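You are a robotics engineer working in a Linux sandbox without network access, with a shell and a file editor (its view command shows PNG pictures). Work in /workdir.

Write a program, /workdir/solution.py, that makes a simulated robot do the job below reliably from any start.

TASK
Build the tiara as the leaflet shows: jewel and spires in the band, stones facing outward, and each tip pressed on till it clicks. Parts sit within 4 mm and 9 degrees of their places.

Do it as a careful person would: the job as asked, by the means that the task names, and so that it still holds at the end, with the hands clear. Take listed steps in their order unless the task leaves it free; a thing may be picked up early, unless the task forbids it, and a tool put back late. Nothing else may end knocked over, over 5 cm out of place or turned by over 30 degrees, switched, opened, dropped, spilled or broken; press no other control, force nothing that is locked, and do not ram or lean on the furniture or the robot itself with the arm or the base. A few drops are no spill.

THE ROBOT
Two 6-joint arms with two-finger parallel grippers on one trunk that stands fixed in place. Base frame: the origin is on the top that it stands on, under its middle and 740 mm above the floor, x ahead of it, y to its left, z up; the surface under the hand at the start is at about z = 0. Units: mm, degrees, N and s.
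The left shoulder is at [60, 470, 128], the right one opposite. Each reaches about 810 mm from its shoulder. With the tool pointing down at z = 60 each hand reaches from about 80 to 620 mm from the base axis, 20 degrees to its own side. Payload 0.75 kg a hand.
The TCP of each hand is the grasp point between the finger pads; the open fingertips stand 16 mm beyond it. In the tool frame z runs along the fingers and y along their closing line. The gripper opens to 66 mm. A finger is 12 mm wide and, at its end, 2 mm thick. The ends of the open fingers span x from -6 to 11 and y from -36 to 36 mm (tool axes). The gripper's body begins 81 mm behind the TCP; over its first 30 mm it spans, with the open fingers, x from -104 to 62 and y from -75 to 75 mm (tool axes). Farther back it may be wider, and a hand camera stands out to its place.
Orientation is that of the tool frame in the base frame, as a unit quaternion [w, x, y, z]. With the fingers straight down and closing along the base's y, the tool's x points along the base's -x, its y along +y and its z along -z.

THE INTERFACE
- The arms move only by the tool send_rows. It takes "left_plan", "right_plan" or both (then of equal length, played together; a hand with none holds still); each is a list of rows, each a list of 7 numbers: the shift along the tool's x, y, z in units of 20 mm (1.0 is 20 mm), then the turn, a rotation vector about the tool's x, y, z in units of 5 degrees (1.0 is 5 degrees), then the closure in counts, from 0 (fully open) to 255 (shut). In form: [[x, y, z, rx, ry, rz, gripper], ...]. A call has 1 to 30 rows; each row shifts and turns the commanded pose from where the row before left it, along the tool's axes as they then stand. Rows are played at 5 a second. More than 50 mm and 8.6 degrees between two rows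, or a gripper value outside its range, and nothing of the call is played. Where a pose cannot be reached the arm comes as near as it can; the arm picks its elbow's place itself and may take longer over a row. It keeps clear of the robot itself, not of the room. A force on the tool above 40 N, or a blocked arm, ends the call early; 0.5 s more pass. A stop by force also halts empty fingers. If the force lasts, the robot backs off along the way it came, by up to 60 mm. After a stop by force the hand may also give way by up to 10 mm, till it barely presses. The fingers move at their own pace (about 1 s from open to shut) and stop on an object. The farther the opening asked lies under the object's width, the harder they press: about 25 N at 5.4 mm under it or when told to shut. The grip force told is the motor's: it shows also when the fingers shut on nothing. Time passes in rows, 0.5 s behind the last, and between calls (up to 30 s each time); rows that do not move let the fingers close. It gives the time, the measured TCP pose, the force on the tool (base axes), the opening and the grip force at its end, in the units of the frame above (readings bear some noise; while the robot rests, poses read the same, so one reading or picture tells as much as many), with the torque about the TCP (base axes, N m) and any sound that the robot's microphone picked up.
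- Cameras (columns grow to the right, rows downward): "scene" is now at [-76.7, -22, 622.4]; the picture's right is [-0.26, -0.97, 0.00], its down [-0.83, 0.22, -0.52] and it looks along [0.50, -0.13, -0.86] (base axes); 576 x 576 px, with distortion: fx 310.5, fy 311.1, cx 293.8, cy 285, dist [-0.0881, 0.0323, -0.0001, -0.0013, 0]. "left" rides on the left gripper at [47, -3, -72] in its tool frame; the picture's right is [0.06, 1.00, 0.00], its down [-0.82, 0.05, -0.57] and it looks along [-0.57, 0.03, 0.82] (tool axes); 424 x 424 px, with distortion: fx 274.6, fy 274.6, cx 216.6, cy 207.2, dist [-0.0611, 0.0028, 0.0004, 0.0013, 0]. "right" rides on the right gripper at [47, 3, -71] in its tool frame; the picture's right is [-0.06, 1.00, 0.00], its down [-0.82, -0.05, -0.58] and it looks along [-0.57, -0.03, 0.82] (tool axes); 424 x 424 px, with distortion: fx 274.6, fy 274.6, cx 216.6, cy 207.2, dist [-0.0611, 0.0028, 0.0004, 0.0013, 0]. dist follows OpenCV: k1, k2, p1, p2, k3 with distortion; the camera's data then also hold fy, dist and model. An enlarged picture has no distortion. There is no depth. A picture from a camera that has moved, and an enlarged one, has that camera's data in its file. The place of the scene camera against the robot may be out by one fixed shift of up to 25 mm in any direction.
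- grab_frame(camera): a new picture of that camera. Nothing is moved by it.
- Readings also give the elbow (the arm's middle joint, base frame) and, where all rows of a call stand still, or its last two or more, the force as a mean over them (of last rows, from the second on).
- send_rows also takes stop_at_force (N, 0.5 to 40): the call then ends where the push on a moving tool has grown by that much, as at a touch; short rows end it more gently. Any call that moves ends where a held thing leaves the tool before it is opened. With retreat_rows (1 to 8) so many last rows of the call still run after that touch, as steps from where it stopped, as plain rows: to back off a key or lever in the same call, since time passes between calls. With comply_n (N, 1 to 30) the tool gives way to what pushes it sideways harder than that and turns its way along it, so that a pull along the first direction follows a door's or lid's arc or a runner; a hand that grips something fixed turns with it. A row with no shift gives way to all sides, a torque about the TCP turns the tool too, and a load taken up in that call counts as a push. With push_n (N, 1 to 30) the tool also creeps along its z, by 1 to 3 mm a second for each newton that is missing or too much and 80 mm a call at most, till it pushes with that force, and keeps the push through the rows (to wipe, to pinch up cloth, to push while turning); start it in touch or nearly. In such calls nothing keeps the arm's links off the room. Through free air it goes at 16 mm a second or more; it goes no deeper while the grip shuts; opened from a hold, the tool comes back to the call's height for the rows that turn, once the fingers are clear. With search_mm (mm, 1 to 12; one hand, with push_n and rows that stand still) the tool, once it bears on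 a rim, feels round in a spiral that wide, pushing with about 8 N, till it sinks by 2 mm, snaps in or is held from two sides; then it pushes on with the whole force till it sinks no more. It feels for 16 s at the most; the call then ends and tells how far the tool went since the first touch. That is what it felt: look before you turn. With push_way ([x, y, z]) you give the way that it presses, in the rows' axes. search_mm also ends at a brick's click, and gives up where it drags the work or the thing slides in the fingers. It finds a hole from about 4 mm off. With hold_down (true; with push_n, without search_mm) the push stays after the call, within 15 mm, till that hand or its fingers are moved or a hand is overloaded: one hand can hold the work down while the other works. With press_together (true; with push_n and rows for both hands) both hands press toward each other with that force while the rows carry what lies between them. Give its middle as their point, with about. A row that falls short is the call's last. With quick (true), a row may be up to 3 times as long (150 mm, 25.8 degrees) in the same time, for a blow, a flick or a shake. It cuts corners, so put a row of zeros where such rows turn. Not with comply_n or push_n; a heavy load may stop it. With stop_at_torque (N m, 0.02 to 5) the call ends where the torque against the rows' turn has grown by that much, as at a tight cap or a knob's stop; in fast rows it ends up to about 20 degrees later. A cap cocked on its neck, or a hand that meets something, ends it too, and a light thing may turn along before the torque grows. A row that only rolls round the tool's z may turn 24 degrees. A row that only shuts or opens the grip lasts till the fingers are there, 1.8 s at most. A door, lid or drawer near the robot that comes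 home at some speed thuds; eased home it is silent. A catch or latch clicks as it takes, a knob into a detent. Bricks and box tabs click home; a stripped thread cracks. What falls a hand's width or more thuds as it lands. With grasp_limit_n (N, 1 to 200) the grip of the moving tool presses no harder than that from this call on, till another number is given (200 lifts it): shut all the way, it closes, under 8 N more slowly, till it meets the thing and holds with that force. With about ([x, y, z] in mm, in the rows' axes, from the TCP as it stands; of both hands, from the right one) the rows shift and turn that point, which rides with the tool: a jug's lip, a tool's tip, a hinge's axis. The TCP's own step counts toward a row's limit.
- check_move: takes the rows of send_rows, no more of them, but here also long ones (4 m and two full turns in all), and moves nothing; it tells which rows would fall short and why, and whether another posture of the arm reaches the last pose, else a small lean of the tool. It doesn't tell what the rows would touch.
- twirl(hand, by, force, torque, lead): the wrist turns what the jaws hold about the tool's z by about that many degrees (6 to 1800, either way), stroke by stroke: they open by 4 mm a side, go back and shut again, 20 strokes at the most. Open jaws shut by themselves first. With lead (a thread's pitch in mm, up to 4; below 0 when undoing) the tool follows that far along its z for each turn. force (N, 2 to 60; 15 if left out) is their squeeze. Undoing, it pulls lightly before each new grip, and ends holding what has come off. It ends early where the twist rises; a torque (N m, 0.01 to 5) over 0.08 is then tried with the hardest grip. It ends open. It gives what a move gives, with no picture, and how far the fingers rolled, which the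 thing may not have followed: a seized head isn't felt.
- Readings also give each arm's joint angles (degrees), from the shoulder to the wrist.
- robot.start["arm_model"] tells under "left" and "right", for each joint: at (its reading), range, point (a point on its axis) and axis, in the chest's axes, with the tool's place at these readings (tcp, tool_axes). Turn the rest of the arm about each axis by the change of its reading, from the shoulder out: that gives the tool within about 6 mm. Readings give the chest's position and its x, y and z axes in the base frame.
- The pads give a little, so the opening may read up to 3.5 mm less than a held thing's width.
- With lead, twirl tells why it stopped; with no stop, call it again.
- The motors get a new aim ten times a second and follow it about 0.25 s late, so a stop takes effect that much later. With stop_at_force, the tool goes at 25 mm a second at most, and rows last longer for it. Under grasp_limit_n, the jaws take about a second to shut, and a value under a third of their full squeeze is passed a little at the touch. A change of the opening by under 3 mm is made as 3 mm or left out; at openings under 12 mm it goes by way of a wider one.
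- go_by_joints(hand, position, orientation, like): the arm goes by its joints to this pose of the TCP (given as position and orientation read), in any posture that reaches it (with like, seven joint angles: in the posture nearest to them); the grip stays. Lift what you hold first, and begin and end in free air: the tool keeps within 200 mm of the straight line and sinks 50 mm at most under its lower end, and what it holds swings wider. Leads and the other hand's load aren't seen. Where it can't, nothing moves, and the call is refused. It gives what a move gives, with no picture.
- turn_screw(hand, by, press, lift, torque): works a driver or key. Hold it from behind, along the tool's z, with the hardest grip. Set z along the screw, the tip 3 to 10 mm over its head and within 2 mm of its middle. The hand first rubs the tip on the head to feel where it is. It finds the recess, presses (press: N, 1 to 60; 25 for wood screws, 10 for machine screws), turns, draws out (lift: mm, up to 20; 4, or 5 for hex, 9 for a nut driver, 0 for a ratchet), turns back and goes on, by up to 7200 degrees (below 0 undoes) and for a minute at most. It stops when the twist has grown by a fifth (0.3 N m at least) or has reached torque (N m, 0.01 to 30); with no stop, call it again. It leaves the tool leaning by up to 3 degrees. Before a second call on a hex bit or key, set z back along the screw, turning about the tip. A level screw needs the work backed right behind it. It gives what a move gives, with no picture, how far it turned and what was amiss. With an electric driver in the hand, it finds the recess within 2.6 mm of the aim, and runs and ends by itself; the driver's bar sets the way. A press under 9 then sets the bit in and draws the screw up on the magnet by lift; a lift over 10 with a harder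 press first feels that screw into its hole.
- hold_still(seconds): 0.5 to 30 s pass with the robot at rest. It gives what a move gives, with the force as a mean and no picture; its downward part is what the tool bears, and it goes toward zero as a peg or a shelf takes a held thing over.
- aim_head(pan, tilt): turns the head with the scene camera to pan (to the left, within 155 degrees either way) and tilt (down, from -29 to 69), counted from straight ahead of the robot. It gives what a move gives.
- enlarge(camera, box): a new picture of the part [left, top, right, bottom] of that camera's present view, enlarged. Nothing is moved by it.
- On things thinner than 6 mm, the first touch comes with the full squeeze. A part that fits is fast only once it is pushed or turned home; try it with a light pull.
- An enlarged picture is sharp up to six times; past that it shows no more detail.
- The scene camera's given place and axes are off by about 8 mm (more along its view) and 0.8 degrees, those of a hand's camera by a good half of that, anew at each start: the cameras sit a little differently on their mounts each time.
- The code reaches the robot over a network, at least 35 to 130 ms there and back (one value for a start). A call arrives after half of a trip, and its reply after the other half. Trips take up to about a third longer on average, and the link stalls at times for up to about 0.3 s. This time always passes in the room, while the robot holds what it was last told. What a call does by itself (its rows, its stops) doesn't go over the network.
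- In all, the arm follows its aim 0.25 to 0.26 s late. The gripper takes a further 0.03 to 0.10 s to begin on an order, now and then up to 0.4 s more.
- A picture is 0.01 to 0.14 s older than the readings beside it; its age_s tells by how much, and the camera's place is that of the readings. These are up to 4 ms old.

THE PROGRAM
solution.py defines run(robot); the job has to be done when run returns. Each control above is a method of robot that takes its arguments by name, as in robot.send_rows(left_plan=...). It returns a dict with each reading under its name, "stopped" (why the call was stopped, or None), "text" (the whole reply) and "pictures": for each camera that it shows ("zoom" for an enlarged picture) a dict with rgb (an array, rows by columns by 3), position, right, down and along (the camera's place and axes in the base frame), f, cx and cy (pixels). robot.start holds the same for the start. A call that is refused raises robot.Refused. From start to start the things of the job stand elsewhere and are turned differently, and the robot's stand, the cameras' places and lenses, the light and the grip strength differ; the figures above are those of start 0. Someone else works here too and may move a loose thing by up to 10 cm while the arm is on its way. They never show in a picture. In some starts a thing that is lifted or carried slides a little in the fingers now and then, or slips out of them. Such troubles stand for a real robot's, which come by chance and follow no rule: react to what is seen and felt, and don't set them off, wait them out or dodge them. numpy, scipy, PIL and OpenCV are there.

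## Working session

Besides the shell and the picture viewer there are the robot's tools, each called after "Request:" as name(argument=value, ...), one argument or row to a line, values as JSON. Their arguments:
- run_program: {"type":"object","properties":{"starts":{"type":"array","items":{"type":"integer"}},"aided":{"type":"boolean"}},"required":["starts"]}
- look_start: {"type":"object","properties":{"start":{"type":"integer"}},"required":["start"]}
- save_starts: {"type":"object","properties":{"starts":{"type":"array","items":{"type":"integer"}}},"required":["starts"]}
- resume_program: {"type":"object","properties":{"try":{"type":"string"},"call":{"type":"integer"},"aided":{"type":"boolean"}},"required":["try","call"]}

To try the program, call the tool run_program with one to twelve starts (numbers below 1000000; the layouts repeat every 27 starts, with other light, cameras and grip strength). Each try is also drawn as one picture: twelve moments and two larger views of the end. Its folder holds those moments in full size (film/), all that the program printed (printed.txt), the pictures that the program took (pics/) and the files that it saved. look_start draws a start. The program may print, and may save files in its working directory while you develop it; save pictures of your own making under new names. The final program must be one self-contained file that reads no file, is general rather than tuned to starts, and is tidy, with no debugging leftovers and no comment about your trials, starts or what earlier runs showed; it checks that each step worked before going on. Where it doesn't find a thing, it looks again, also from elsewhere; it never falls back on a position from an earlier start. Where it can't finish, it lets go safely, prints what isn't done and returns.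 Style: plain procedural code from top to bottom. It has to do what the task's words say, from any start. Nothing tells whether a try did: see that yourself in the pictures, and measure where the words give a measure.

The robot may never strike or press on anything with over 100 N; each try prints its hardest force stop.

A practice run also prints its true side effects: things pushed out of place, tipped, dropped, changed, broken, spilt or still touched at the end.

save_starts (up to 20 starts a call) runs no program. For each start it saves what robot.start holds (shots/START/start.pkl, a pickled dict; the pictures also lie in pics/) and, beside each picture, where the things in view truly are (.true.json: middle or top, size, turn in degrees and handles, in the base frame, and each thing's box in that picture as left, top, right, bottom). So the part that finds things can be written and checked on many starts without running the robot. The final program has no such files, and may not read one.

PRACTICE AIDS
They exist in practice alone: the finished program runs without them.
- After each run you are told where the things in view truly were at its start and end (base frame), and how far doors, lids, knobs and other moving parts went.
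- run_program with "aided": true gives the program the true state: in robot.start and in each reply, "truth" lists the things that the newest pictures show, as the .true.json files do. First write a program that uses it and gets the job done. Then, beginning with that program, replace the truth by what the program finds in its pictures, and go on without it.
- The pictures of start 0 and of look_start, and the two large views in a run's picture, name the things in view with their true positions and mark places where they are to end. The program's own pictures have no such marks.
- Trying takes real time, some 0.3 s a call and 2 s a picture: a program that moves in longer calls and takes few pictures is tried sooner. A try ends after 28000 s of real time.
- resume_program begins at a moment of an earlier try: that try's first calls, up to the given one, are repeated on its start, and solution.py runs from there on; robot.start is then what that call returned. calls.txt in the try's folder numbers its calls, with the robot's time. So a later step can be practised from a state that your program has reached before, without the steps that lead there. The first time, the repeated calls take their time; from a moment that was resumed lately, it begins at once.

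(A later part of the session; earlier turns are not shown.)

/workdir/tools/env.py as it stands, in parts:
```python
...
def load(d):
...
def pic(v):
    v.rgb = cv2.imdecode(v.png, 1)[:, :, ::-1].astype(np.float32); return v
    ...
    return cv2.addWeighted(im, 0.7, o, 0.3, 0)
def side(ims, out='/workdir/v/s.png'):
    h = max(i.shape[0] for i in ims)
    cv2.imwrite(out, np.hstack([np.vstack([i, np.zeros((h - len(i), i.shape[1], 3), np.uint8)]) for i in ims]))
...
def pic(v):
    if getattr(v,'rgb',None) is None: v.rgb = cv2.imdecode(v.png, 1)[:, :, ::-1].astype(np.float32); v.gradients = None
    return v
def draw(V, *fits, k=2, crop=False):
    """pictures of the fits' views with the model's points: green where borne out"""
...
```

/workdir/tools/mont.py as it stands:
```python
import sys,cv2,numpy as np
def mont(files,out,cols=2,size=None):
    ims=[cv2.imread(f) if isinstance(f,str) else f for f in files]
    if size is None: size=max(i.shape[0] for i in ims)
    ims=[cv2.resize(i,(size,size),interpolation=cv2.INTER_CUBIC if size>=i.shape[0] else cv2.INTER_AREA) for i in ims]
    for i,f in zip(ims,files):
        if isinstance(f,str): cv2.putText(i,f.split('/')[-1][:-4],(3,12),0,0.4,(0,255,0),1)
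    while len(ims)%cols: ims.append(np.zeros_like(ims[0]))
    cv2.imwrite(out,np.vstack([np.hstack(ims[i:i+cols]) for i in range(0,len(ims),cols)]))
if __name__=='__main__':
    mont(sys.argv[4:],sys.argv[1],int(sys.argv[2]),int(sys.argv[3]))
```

View /workdir/runs/017_start0/film.png

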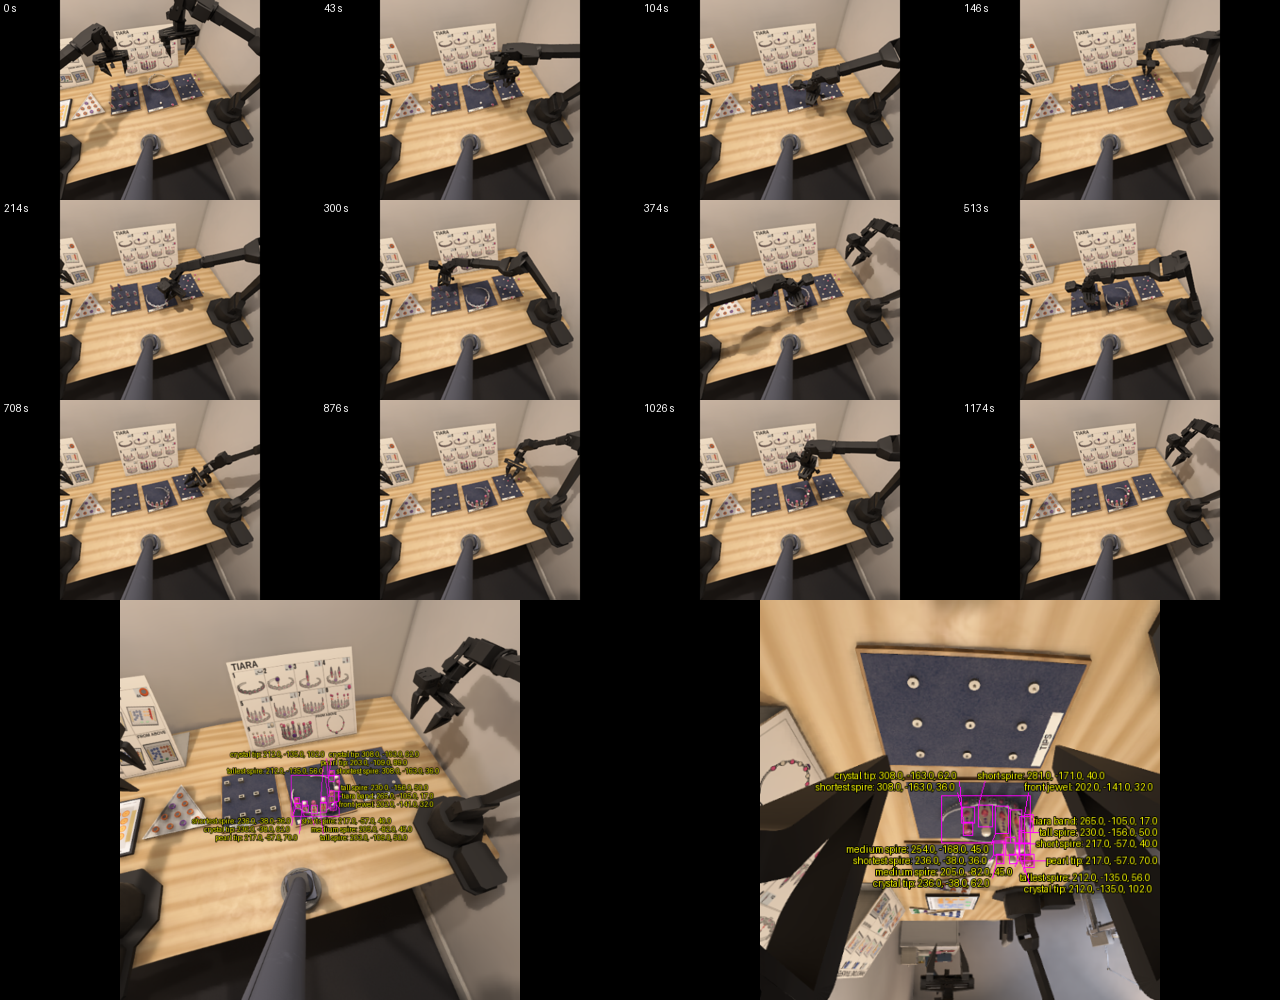

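```bash
cd /workdir; sed -n '293,316p' runs/017_start13/notes.txt | cut -c1-180; echo; grep -h "press\|PLAN.*tip\|SITS" runs/017_start0/notes.txt | tail -75 | cut -c1-110 | head -64; cat > tools/fits.py <<'E'
# usage: fits.py RUN fit ids... [-vID view ids] -> v/s.png
exec(open('/workdir/tools/env.py').read())
ims=[]; size=400
for a in sys.argv[1:]:
    if a.startswith('runs'): cell,V,M=load(a)
    elif a[0]=='s': size=int(a[1:])
    elif a[0]=='v': im=pic(V[int(a[1:])]).rgb[:,:,::-1].astype(np.uint8).copy(); cv2.putText(im,a,(3,16),0,.6,(0,255,255),1); ims.append(im)
    else: ims+=draw(V,*[cell.fits[int(b)] for b in a.split('+')],k=1)
ims=[cv2.resize(i,(size,size),interpolation=cv2.INTER_AREA) for i in ims]; c=min(len(ims),1600//size)
ims+=[0*ims[0]]*(-len(ims)%c)
cv2.imwrite('/workdir/v/s.png',np.vstack([np.hstack(ims[i:i+c]) for i in range(0,len(ims),c)]))
E
OMP_NUM_THREADS=1 python tools/fits.py runs/017_start13 s265 73 103+104 105+106 107 110
```

```text
[571 v219] fit 100 shortest spire views [216, 217, 218] n [226, 215, 192] score 0.52 moved [-0.05  0.12  0.36 -0.73  0.06 -0.15] slack 0.15
[571 v219] SITS True [-0.05  0.12  0.36 -0.73  0.06 -0.15]
[571 v219] PLAN crystal tip right ease 4.0 opening 24 lean [44, 44] [ 295.78 -374.12   14.87] [ 239.25 -192.73   93.32]
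[577 v222] again 0.54 crystal tip [ 297.64 -385.12   16.  ] [ 295.64 -383.12   14.95]
[577 v222] rests 101 crystal tip [(89, -89, 129, 0.51), (90, 90, 59, 0.39), (90, 178, 28, 0.33), (89, 82, 26, 0.31), (0, 94, 14, 0.29)]
[582 v222] home_in 3 [-1.41 -0.07 -0.63]
[584 v222] at grasp err [ 0.1   0.05 -0.07  0.    0.35 -0.11] F [ 5.4 -0.7 -5.4] w 23.8 0.1 q [-14.   6. 142.  50.  58.  42.]
[585 v222] shut err [ 0.2   0.12  0.32  0.01  0.19 -0.12] F [ 5.8 -0.8  0.4] w 13.0 32.8 q [-14.   6. 142.  51.  58.  41.]
[592 v225] fit 102 tallest spire views [222, 223, 224] n [336, 191, 387] score 0.58 moved [-0.35  0.2  -0.16  0.06  0.18  1.51] slack 0.18
[592 v225] fit 103 crystal tip views [222, 223, 224] n [101, 125, 102] score 0.41 moved [-0.59  0.11  0.11  0.18 -0.25 -0.  ] slack 0.01
[592 v225] line up 0 change 1.01 [ 0.7   0.23 -0.33 -0.12  0.43  1.52]
[596 v225] home_in 3 [-0.09 -0.26 -0.34]
[599 v228] fit 104 tallest spire views [225, 226, 227] n [331, 180, 340] score 0.59 moved [-0.14 -0.13 -0.03  0.05  0.1   0.04] slack 0.26
[599 v228] fit 105 crystal tip views [225, 226, 227] n [99, 125, 103] score 0.38 moved [ 0.17  0.1   0.02  0.11  0.07 -0.06] slack 0.02
[599 v228] fit 106 crystal tip views [225, 226, 227] n [98, 126, 108] score 0.38 moved [ 0.19  0.13  0.03 -0.11  0.16 -0.55] slack 0.02
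[599 v228] line up 1 change 0.56 [-0.19 -0.31 -0.06  0.16 -0.06  0.58]
[604 v228] home_in 4 [-0.04 -0.27 -0.15]
[605 v228] press 2.5 0 [0.62 0.68 3.43] F [0.  1.8 3.4] w 13.0
[606 v228] press 0 0 [0.12 0.34 0.31] F [0.3 1.9 3. ] w 13.0
[607 v228] press 0 5 [ 0.9  -1.32 -1.35] F [-0.1  0.5  3.3] w 13.0
[608 v228] press 0 10 [ 2.37 -1.77 -3.5 ] F [ 2.1 -0.5  3.4] w 13.0
[614 v231] fit 107 crystal tip views [228, 229, 230] n [160, 157, 140] score 0.06 moved [ 1.33  0.8   0.6   0.43 -0.37 -0.03] slack 0.17
[614 v231] SITS False [ 0.  0.  0. -0.  0.  0.]
[614 v231] TROUBLE the crystal tip does not sit on its spire

[500 v180] SITS True [ 0.08 -0.24  0.33 -0.29  0.25 -0.11]
[538 v193] SITS True [-1.39  0.59  0.38  0.01  0.61 -0.2 ]
[538 v193] PLAN crystal tip right ease 3.7 opening 24 lean [45, 44] [ 287.3  -284.8    14.92] [ 209.37 -134.94
[575 v203] press 2.5 0 [-0.16  0.01  5.37] F [1.8 1.8 7.8] w 12.6
[576 v203] press 0 0 [-0.53 -0.29  3.71] F [-0.7 -0.1  9.8] w 12.6
[577 v203] press 0 5 [-0.76 -0.38  3.36] F [-1.9 -2.6 10.3] w 12.6
[578 v203] press 0 10 [-1.01 -0.65  2.82] F [-3.6 -2.5 11.6] w 12.6
[579 v203] press 0 14 [-0.24 -0.41  0.12] F [-2.4 -2.  10. ] w 12.6
[585 v206] SITS True [-0.31 -0.21  0.52  0.28  0.69 -0.22]
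[585 v206] PLAN crystal tip right ease 3.6 opening 24 lean [38, 52] [ 391.26 -432.13    7.18] [ 252.89 -169.74
[634 v221] press 2.5 0 [1.91 2.02 5.25] F [ 0.4 -0.1  5.1] w 12.9
[635 v221] press 0 0 [1.52 2.03 5.  ] F [1.6 2.1 8. ] w 12.9
[636 v221] press 0 5 [0.58 0.59 3.63] F [2.6 2.9 7.7] w 12.9
[637 v221] press 0 10 [ 0.46 -0.12  3.  ] F [2.9 2.9 8.3] w 12.9
[638 v221] press 0 14 [-0.34 -2.64  0.61] F [2.  0.1 6.8] w 12.9
[644 v224] SITS True [-0.41 -1.04  0.61  1.05  0.1  -0.2 ]
[644 v224] PLAN crystal tip right ease 3.6 opening 24 lean [37, 51] [ 201.87 -320.76   15.09] [203.69 -81.08  
[676 v236] press 2.5 0 [-0.1   0.98  5.25] F [-0.7 -2.7  4.8] w 12.6
[677 v236] press 0 0 [-0.08  1.92  5.33] F [-0.2  1.2  8.7] w 12.6
[678 v236] press 0 5 [0.07 0.79 3.95] F [-0.8  3.1  8.7] w 12.6
[679 v236] press 0 10 [0.05 0.55 3.53] F [ 0.1 -0.4  8.8] w 12.6
[680 v236] press 0 14 [-0.42  0.16  2.75] F [-1.   1.2  8.8] w 12.6
[681 v236] press 0 18 [-0.98 -1.17  0.47] F [-0.7  4.2 10.8] w 12.6
[687 v239] SITS True [-0.32 -0.17  0.5  -1.27 -0.06 -0.17]
[687 v239] PLAN crystal tip right ease 3.0 opening 24 lean [29, 59] [ 342.46 -335.41   14.63] [ 305.98 -165.02
[710 v248] press 2.5 0 [1.51 1.28 5.65] F [-0.5 -1.5  5.9] w 12.9
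[711 v248] press 0 0 [-0.11  1.75  4.68] F [-2.4 -0.6  9.3] w 12.9
[712 v248] press 0 5 [0.91 1.49 3.51] F [-0.1 -0.4 10.1] w 12.9
[713 v248] press 0 10 [-0.1   0.69  2.54] F [1.6 0.8 7.4] w 12.9
[714 v248] press 0 14 [ 0.23 -0.82  0.04] F [1.1 1.5 9.2] w 12.9
[720 v251] SITS True [-0.16 -0.39  0.57 -1.12  0.58 -0.3 ]
[720 v251] PLAN crystal tip right ease 3.0 opening 24 lean [29, 60] [ 355.93 -437.91    7.26] [234.62 -38.74  
[745 v257] press 2.5 0 [0.06 1.29 6.44] F [1.6 0.6 6.1] w 12.9
[746 v257] press 0 0 [0.19 0.76 4.98] F [3.4 2.9 7.9] w 12.9
[747 v257] press 0 5 [ 0.08 -0.29  4.45] F [-5.1 -3.8  9.8] w 12.9
[748 v257] press 0 10 [ 0.41 -0.97  3.28] F [-0.8 -1.2  9.2] w 12.9
[749 v257] press 0 14 [ 0.76 -1.26  0.21] F [2.7 1.8 9.3] w 12.9
[755 v260] SITS True [-0.66  0.23  0.78  0.9   1.79 -0.2 ]
[755 v260] PLAN pearl tip right ease 5.0 opening 24 lean [14, 15] [ 397.3 -343.8    8. ] [ 227.89 -157.25   80
[783 v269] press 2.5 0 [0.69 1.71 5.11] F [2.5 2.4 8.2] w 12.9
[784 v269] press 0 0 [-0.12  0.5   3.69] F [-2.9 -4.4  8.4] w 12.9
[785 v269] press 0 5 [-0.12  0.43  3.61] F [-0.3  0.4  9. ] w 12.9
[786 v269] press 0 10 [0.82 0.84 3.38] F [-0.9  2.1  9.9] w 12.9
[787 v269] press 0 14 [0.82 0.74 3.29] F [ 0.9  2.7 11.6] w 12.9
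[788 v269] press 0 18 [0.08 0.2  2.44] F [ 3.3  4.5 12.5] w 12.9
[789 v269] press 0 22 [ 0.19 -1.83  0.19] F [ 1.9  3.6 12.6] w 12.9
[795 v272] SITS True [ 0.12 -0.03  0.35 -0.55  0.86 -0.24]
[795 v272] PLAN pearl tip right ease 5.0 opening 24 lean [14, 14] [ 289.3  -349.49    7.76] [ 201.76 -111.05  
[828 v281] press 2.5 0 [0.97 2.1  5.69] F [1.4 3.2 7.4] w 12.9
[829 v281] press 0 0 [0.91 1.6  3.41] F [ 0.9  4.6 11. ] w 12.9
[830 v281] press 0 5 [-0.21  0.33  2.91] F [ 1.6  5.1 11.6] w 12.9
[831 v281] press 0 10 [-0.38  0.07  2.97] F [ 0.   5.7 10.8] w 12.9
[832 v281] press 0 14 [-0.38  0.07  2.97] F [-0.7  1.1  9.8] w 12.9
[833 v281] press 0 18 [-0.37  0.15  2.93] F [-1.   0.6 10.7] w 12.9
[834 v281] press 0 22 [-1.2  -0.18  0.01] F [-0.1  2.1 10.9] w 12.9
[840 v284] SITS True [-0.26  0.27  0.47  0.07 -0.07 -0.3 ]
[840 v284] PLAN pearl tip right ease 5.0 opening 24 lean [15, 15] [ 234.19 -410.35   -0.34] [ 279.91 -172.91  
[877 v296] press 2.5 0 [0.36 1.01 5.57] F [2.7 2.5 8.1] w 12.6
[878 v296] press 0 0 [0.21 1.14 4.13] F [2.2 3.6 9.2] w 12.6
[879 v296] press 0 5 [0.22 0.05 3.89] F [-2.2  0.1  9.1] w 12.6
[880 v296] press 0 10 [0.22 0.05 3.58] F [0.6 1.4 9.7] w 12.6
[881 v296] press 0 14 [0.22 0.03 3.08] F [ 2.8  4.3 11.3] w 12.6
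[882 v296] press 0 18 [ 0.22 -0.54  2.93] F [-0.3  0.5  9.7] w 12.6
[883 v296] press 0 22 [ 0.09 -0.4   2.38] F [ 2.5  2.2 14.3] w 12.6
```

View /workdir/v/s.png

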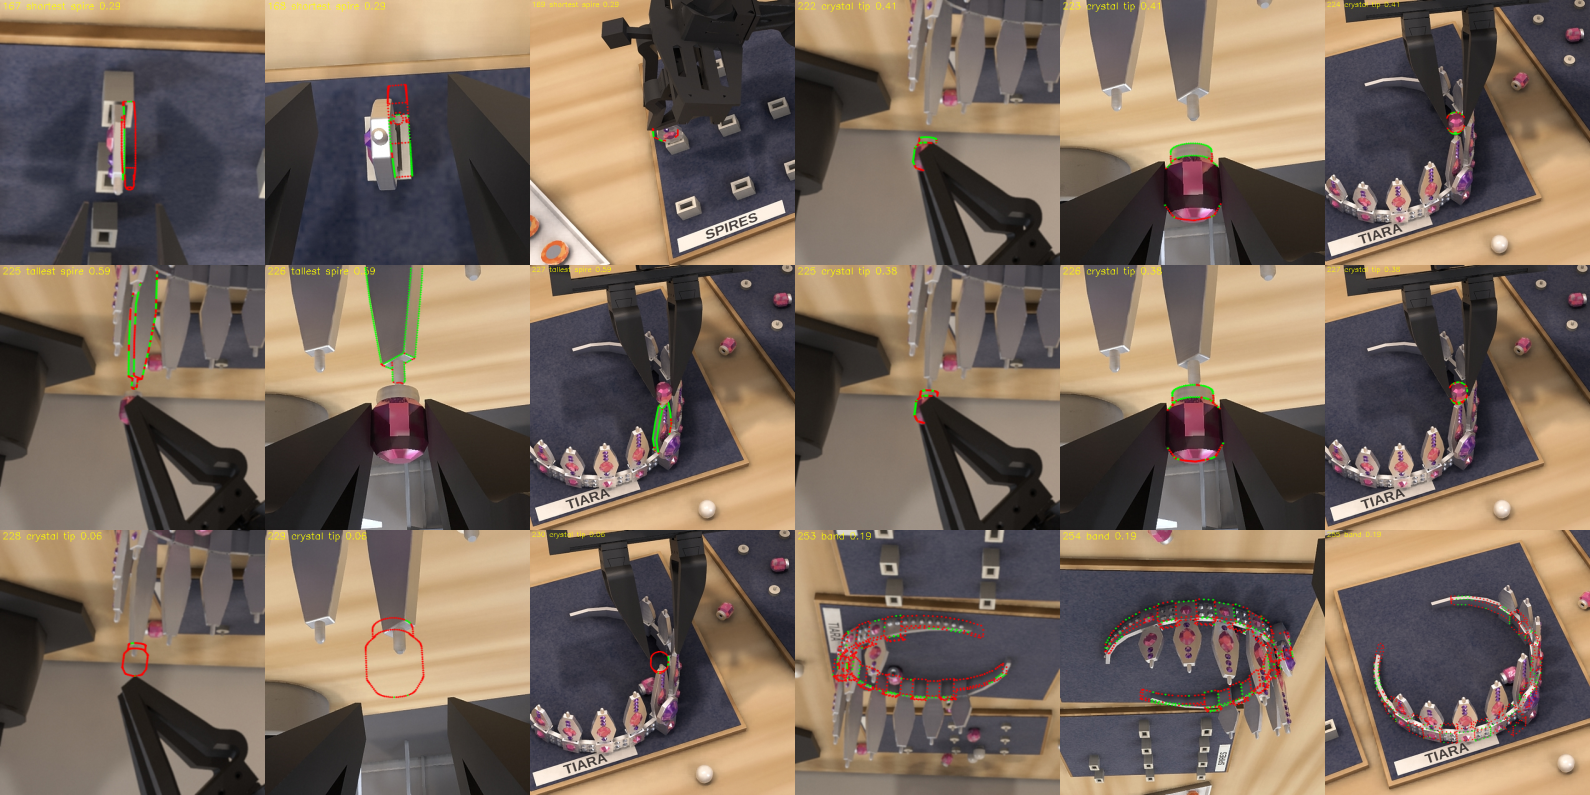

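```bash
cd /workdir && ls && wc -l src/*.py && cat src/00_head.py src/05_shapes.py src/06_parts.py
```

```text
__pycache__
build.sh
cal1.py
cal2.py
cal3.py
cal_0.pkl
cal_10.pkl
cal_17.pkl
dyn.py
e10.py
e2.py
e3.py
e4.py
e4b.py
e5.py
e6.py
e7.py
e8.py
e9.py
exp_base.py
kin.py
o1.txt
o2.txt
pics
runs
shots
solution.py
src
start0
t1.py
t10.py
t11.py
t12.py
t13.py
t14.py
t15.py
t2.py
t3.py
t4.py
t5.py
t6.py
t7.py
t8.py
t9.py
tools
v
   88 src/00_head.py
   60 src/05_shapes.py
   67 src/06_parts.py
  174 src/10_arm.py
   86 src/20_cam.py
  153 src/30_cal.py
  129 src/40_fit.py
  126 src/50_room.py
  172 src/55_find.py
  145 src/60_move.py
  177 src/65_plan.py
   75 src/70_setup.py
  238 src/80_work.py
   89 src/90_main.py
   33 src/dbg.py
 1812 total
"""Builds the tiara: jewel and spires go into the band, then the tips are pressed on.

Poses are 4x4 matrices in the base frame; lengths are in mm and angles in degrees.
"""
from types import SimpleNamespace as Record

import cv2
import numpy as np
from scipy.ndimage import gaussian_filter1d
from scipy.sparse.csgraph import dijkstra
from scipy.spatial import ConvexHull, cKDTree
from scipy.spatial.transform import Rotation

X, Y, Z = np.eye(3)
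RAD = np.pi / 180


class Trouble(Exception):
    """A step that can't be completed."""


# ---------------------------------------------------------------- geometry

def unit(v):
    v = np.asarray(v, float)
    return v / np.maximum(np.linalg.norm(v, axis=-1, keepdims=True), 1e-12)


def heading(azimuth):
    return np.array([np.cos(azimuth * RAD), np.sin(azimuth * RAD), 0.0])


def azimuth_of(v):
    return np.arctan2(v[1], v[0]) / RAD


def wrap(angle):
    return (angle + 180) % 360 - 180


def pose(position=(0, 0, 0), turn=(0, 0, 0)):
    """The pose with this position and this rotation vector."""
    t = np.eye(4)
    t[:3, :3] = cv2.Rodrigues(np.asarray(turn, float) * RAD)[0]
    t[:3, 3] = position
    return t


def frame(position, x, z):
    """The pose with its z axis along z and its x axis as near to x as may be."""
    z = unit(z)
    y = unit(np.cross(z, x))
    t = np.eye(4)
    t[:3] = np.column_stack([np.cross(y, z), y, z, position])
    return t


def inverse(t):
    return np.linalg.inv(t)


def carry(t, points):
    return np.asarray(points, float) @ t[:3, :3].T + t[:3, 3]


def turn_of(t):
    return Rotation.from_matrix(t[:3, :3]).as_rotvec() / RAD


def shifted(t, shift):
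    return pose(shift) @ t


def gap_between(a, b):
    """Shift and turn, in base axes, that take pose a to pose b."""
    return np.r_[b[:3, 3] - a[:3, 3], turn_of(b @ inverse(a))]


def nudged(t, step):
    """Pose t after a shift and a turn about its own origin, both in base axes."""
    return pose(t[:3, 3] + step[:3], step[3:]) @ shifted(t, -t[:3, 3])


def tool_pose(position, azimuth, lean=0.0):
    """The tool pointing down, its camera toward azimuth and its body leaning to that side."""
    return pose(position, Z * azimuth) @ pose(turn=Y * lean) @ pose(turn=X * 180)


# ---------------------------------------------------------------- shapes
# A shape is a set of convex solids. It keeps their planes, points along their edges (to find it in
# pictures), each with the two faces that meet there, and points all over it (to keep clear of it).

def convex(corners):
    hull = ConvexHull(corners)
    planes = hull.equations[np.unique(hull.equations.round(4) + 0.0, axis=0, return_index=True)[1]]
    edges = [(*hull.points[np.delete(hull.simplices[i], k)], hull.equations[i, :3], hull.equations[j, :3])
             for i, others in enumerate(hull.neighbors) for k, j in enumerate(others)
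             if i < j and hull.equations[i, :3] @ hull.equations[j, :3] < 0.9999]
    middle = (hull.min_bound + hull.max_bound) / 2
    return Record(planes=planes, edges=edges, middle=middle, radius=np.linalg.norm(hull.points - middle, axis=1).max())


def distance_to(solid, points):
    """A lower bound of the distance; below zero inside the solid."""
    return (points @ solid.planes[:, :3].T + solid.planes[:, 3]).max(-1)


def shape(corner_sets, outlines=(), spacing=0.6):
    """The union of these solids, with outlines (corners, normal) drawn on its faces."""
    solids = [convex(corners) for corners in corner_sets]
    edges = [edge for solid in solids for edge in solid.edges]
    edges += [(a, b, normal, normal) for corners, normal in outlines for a, b in zip(corners, np.roll(corners, 1, 0))]
    starts, ends, first, second = np.array(edges).transpose(1, 0, 2)
    lengths = np.linalg.norm(ends - starts, axis=1)
    counts = np.maximum(np.round(lengths / spacing), 1).astype(int)
    edge = np.repeat(np.arange(len(edges)), counts)
    share = np.concatenate([(np.arange(count) + 0.5) / count for count in counts])
    points = starts[edge] + share[:, None] * (ends - starts)[edge]
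    faces = np.stack([first, second], 1)[edge]
    bend = (first * second).sum(1)[edge]
    keep = np.ones(len(points), bool)
    for solid in solids:
        for side in (0, 1):
            beyond = points + 0.1 * faces[:, side] - 0.06 * unit(faces[:, 1 - side] - bend[:, None] * faces[:, side])
            keep &= distance_to(solid, beyond) > 0
    low, high = points.min(0), points.max(0)
    cloud = points[np.unique(np.round(points / (4 * spacing)), axis=0, return_index=True)[1]]
    return Record(solids=solids, points=points[keep], tangents=unit(ends - starts)[edge][keep], faces=faces[keep],
                  crease=((bend < 0.6) | (bend > 0.9999))[keep], cloud=cloud, middle=(low + high) / 2,
                  half=(high - low) / 2)


def box(x, y, z):
    return np.array([(a, b, c) for a in x for b in y for c in z], float)


def rectangle(half_x, half_y, z):
    return np.array([(half_x, half_y, z), (-half_x, half_y, z), (-half_x, -half_y, z), (half_x, -half_y, z)], float)


def lathed(profile, facets=20):
    return np.array([radius * heading(360 * k / facets) + z * Z for radius, z in profile for k in range(facets)])


def plate(profile, half_thickness):
    return np.vstack([rectangle(half_thickness, half_width, z) for half_width, z in profile])


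# ---------------------------------------------------------------- the kit and the hand
# The jewel and the spires have their origin under the tab and their stones toward x. A tip has its
# origin under the collar. The band has its origin under the ring's centre and its front toward x.

SOCKET_TOP, SEAT, HOLDER_TOP, HOLDER_SEAT, PIN = 17.1, 4.0, 14.1, 2.2, 6.0
SOCKETS = {k: pose(turn=Z * 22 * k) @ pose((72, 0, 0)) for k in range(-4, 5)} | {'front': pose((81.25, 0, 0))}
HEIGHTS = {'front jewel': 38.4, 'tallest spire': 87.2, 'tall spire': 74.7, 'medium spire': 64.5,
           'short spire': 55.6, 'shortest spire': 46.6, 'crystal tip': 17.0, 'pearl tip': 15.3}
SPIRES = ('tallest spire', 'tall spire', 'medium spire', 'short spire', 'shortest spire')
INSERTIONS = [('front jewel', 'front')] + [(SPIRES[abs(k)], k) for k in (0, 1, -1, 2, -2, 3, -3, 4, -4)]
PRESSINGS = [('crystal tip', k) for k in (0, 2, -2, 4, -4)] + [('pearl tip', k) for k in (1, -1, 3, -3)]
HOLDERS = [pose((-69.8 + 68 * row, 70 - 47 * column, 0), Z * 180)
           for row, columns in enumerate((4, 4, 2)) for column in range(columns)]
PEGS = [pose((x, y, 0)) for x in (-60, 0, 60) for y in (-50, 0, 50)]


def band_shape():
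    def wall(angles, radius, height):
        return [[heading(angle) * r + Z * z for angle in pair for r in (radius - 1.85, radius + 1.85)
                 for z in (0, height)] for pair in zip(angles, angles[1:])]
    solids = [carry(socket, box((-4.65, 4.65), (-7.15, 7.15), (0, SOCKET_TOP))) for socket in SOCKETS.values()]
    solids += wall(np.arange(-88, 89, 22), 74.3, 15)
    solids += wall(np.linspace(90, 146, 5), 73.8, 9) + wall(np.linspace(-90, -146, 5), 73.8, 9)
    return shape(solids, [(carry(socket, rectangle(3.37, 5.85, SOCKET_TOP)), Z) for socket in SOCKETS.values()])


def spire_shape(height):
    top = height - PIN
    outline = zip((6.85, 10.5, 7.6, 4.0), 13.8 + (top - 13.8) * np.array([0, 0.39, 0.72, 1]))
    return shape([plate(outline, 1.95), plate([(4.6, 0), (4.6, 14)], 1.95),
                  lathed([(1.55, top - 1), (1.55, height - 1), (0.95, height)], 12)])


def jewel_shape():
    stone = carry(pose((0, 0, 26), Y * 90), lathed([(9.9, 1.9), (5.5, 7)], 12))
    return shape([plate([(5.1, 13.6), (12.4, 20.9), (12.4, 31.1), (5.1, 38.4)], 2), stone,
                  plate([(4.6, 0), (4.6, 14)], 1.95)])


def tip_shape(profile):
    return shape([lathed([(5, 0), (5, 3)]), lathed(profile)], [(lathed([(2.8, 0)]), -Z)])


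SHAPES = {name: spire_shape(HEIGHTS[name]) for name in SPIRES} | {
    'front jewel': jewel_shape(), 'band': band_shape(),
    'crystal tip': tip_shape([(4.6, 2.8), (6.92, 5.25), (6.92, 12.8), (5, 15.8), (0.2, 17.1)]),
    'pearl tip': tip_shape([(4.6, 2.8), (7, 5), (7, 11), (5.4, 14), (2.2, 15.3)]),
    'holder': shape([box((-5.5, 5.5), (-8.1, 8.1), (0, HOLDER_TOP))], [(rectangle(2.4, 5.2, HOLDER_TOP), Z)]),
    'peg': shape([lathed([(5.5, 0), (5.5, 4)]), lathed([(1.4, 3), (1.4, 9)], 8)])}

FINGER_END = np.array([3.55, 0, 15.5])
FINGER_SECTIONS = [[(-1.5, 0, 15.5), (8.6, 0, 15.5), (-1.5, 1.65, 15.5), (8.6, 1.65, 15.5)],
                   [(-15.3, 4.1, -22), (15.8, 4.1, -22), (-18, 15.8, -22), (17, 15.8, -22)],
                   box((-28, 26), (6.5, 29), [-45]), box((-30, 32), (6.5, 31), [-78])]
FINGER_TIP = shape([np.vstack(FINGER_SECTIONS[:2])])
FINGER_ROOT = shape([np.vstack(FINGER_SECTIONS[1:])], spacing=2)
SIDE_CAMERA = [(x, y, z) for x, z in ((-100, -92), (-114, -118), (-55, -148), (-44, -118)) for y in (-27, 27)]
HAND = shape([box((-33, 29), (-81, 81), (-105, -74)), box((25, 67), (-16, 16), (-102, -69)), SIDE_CAMERA,
              box((-44, 44), (-44, 44), (-225, -100))], spacing=4)
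FOREARM = shape([box((-33, 33), (-45, 45), (-33, 290))], spacing=6)
UPPER_ARM = shape([carry(pose(turn=Y * 11.2), lathed([(45, 150), (62, 290), (62, 320), (30, 360)], 12))], spacing=6)


def thing(name, at, form=None):
    return Record(name=name, pose=at, shape=form or SHAPES[name], host=None, socket=None, laid_out=False)
```

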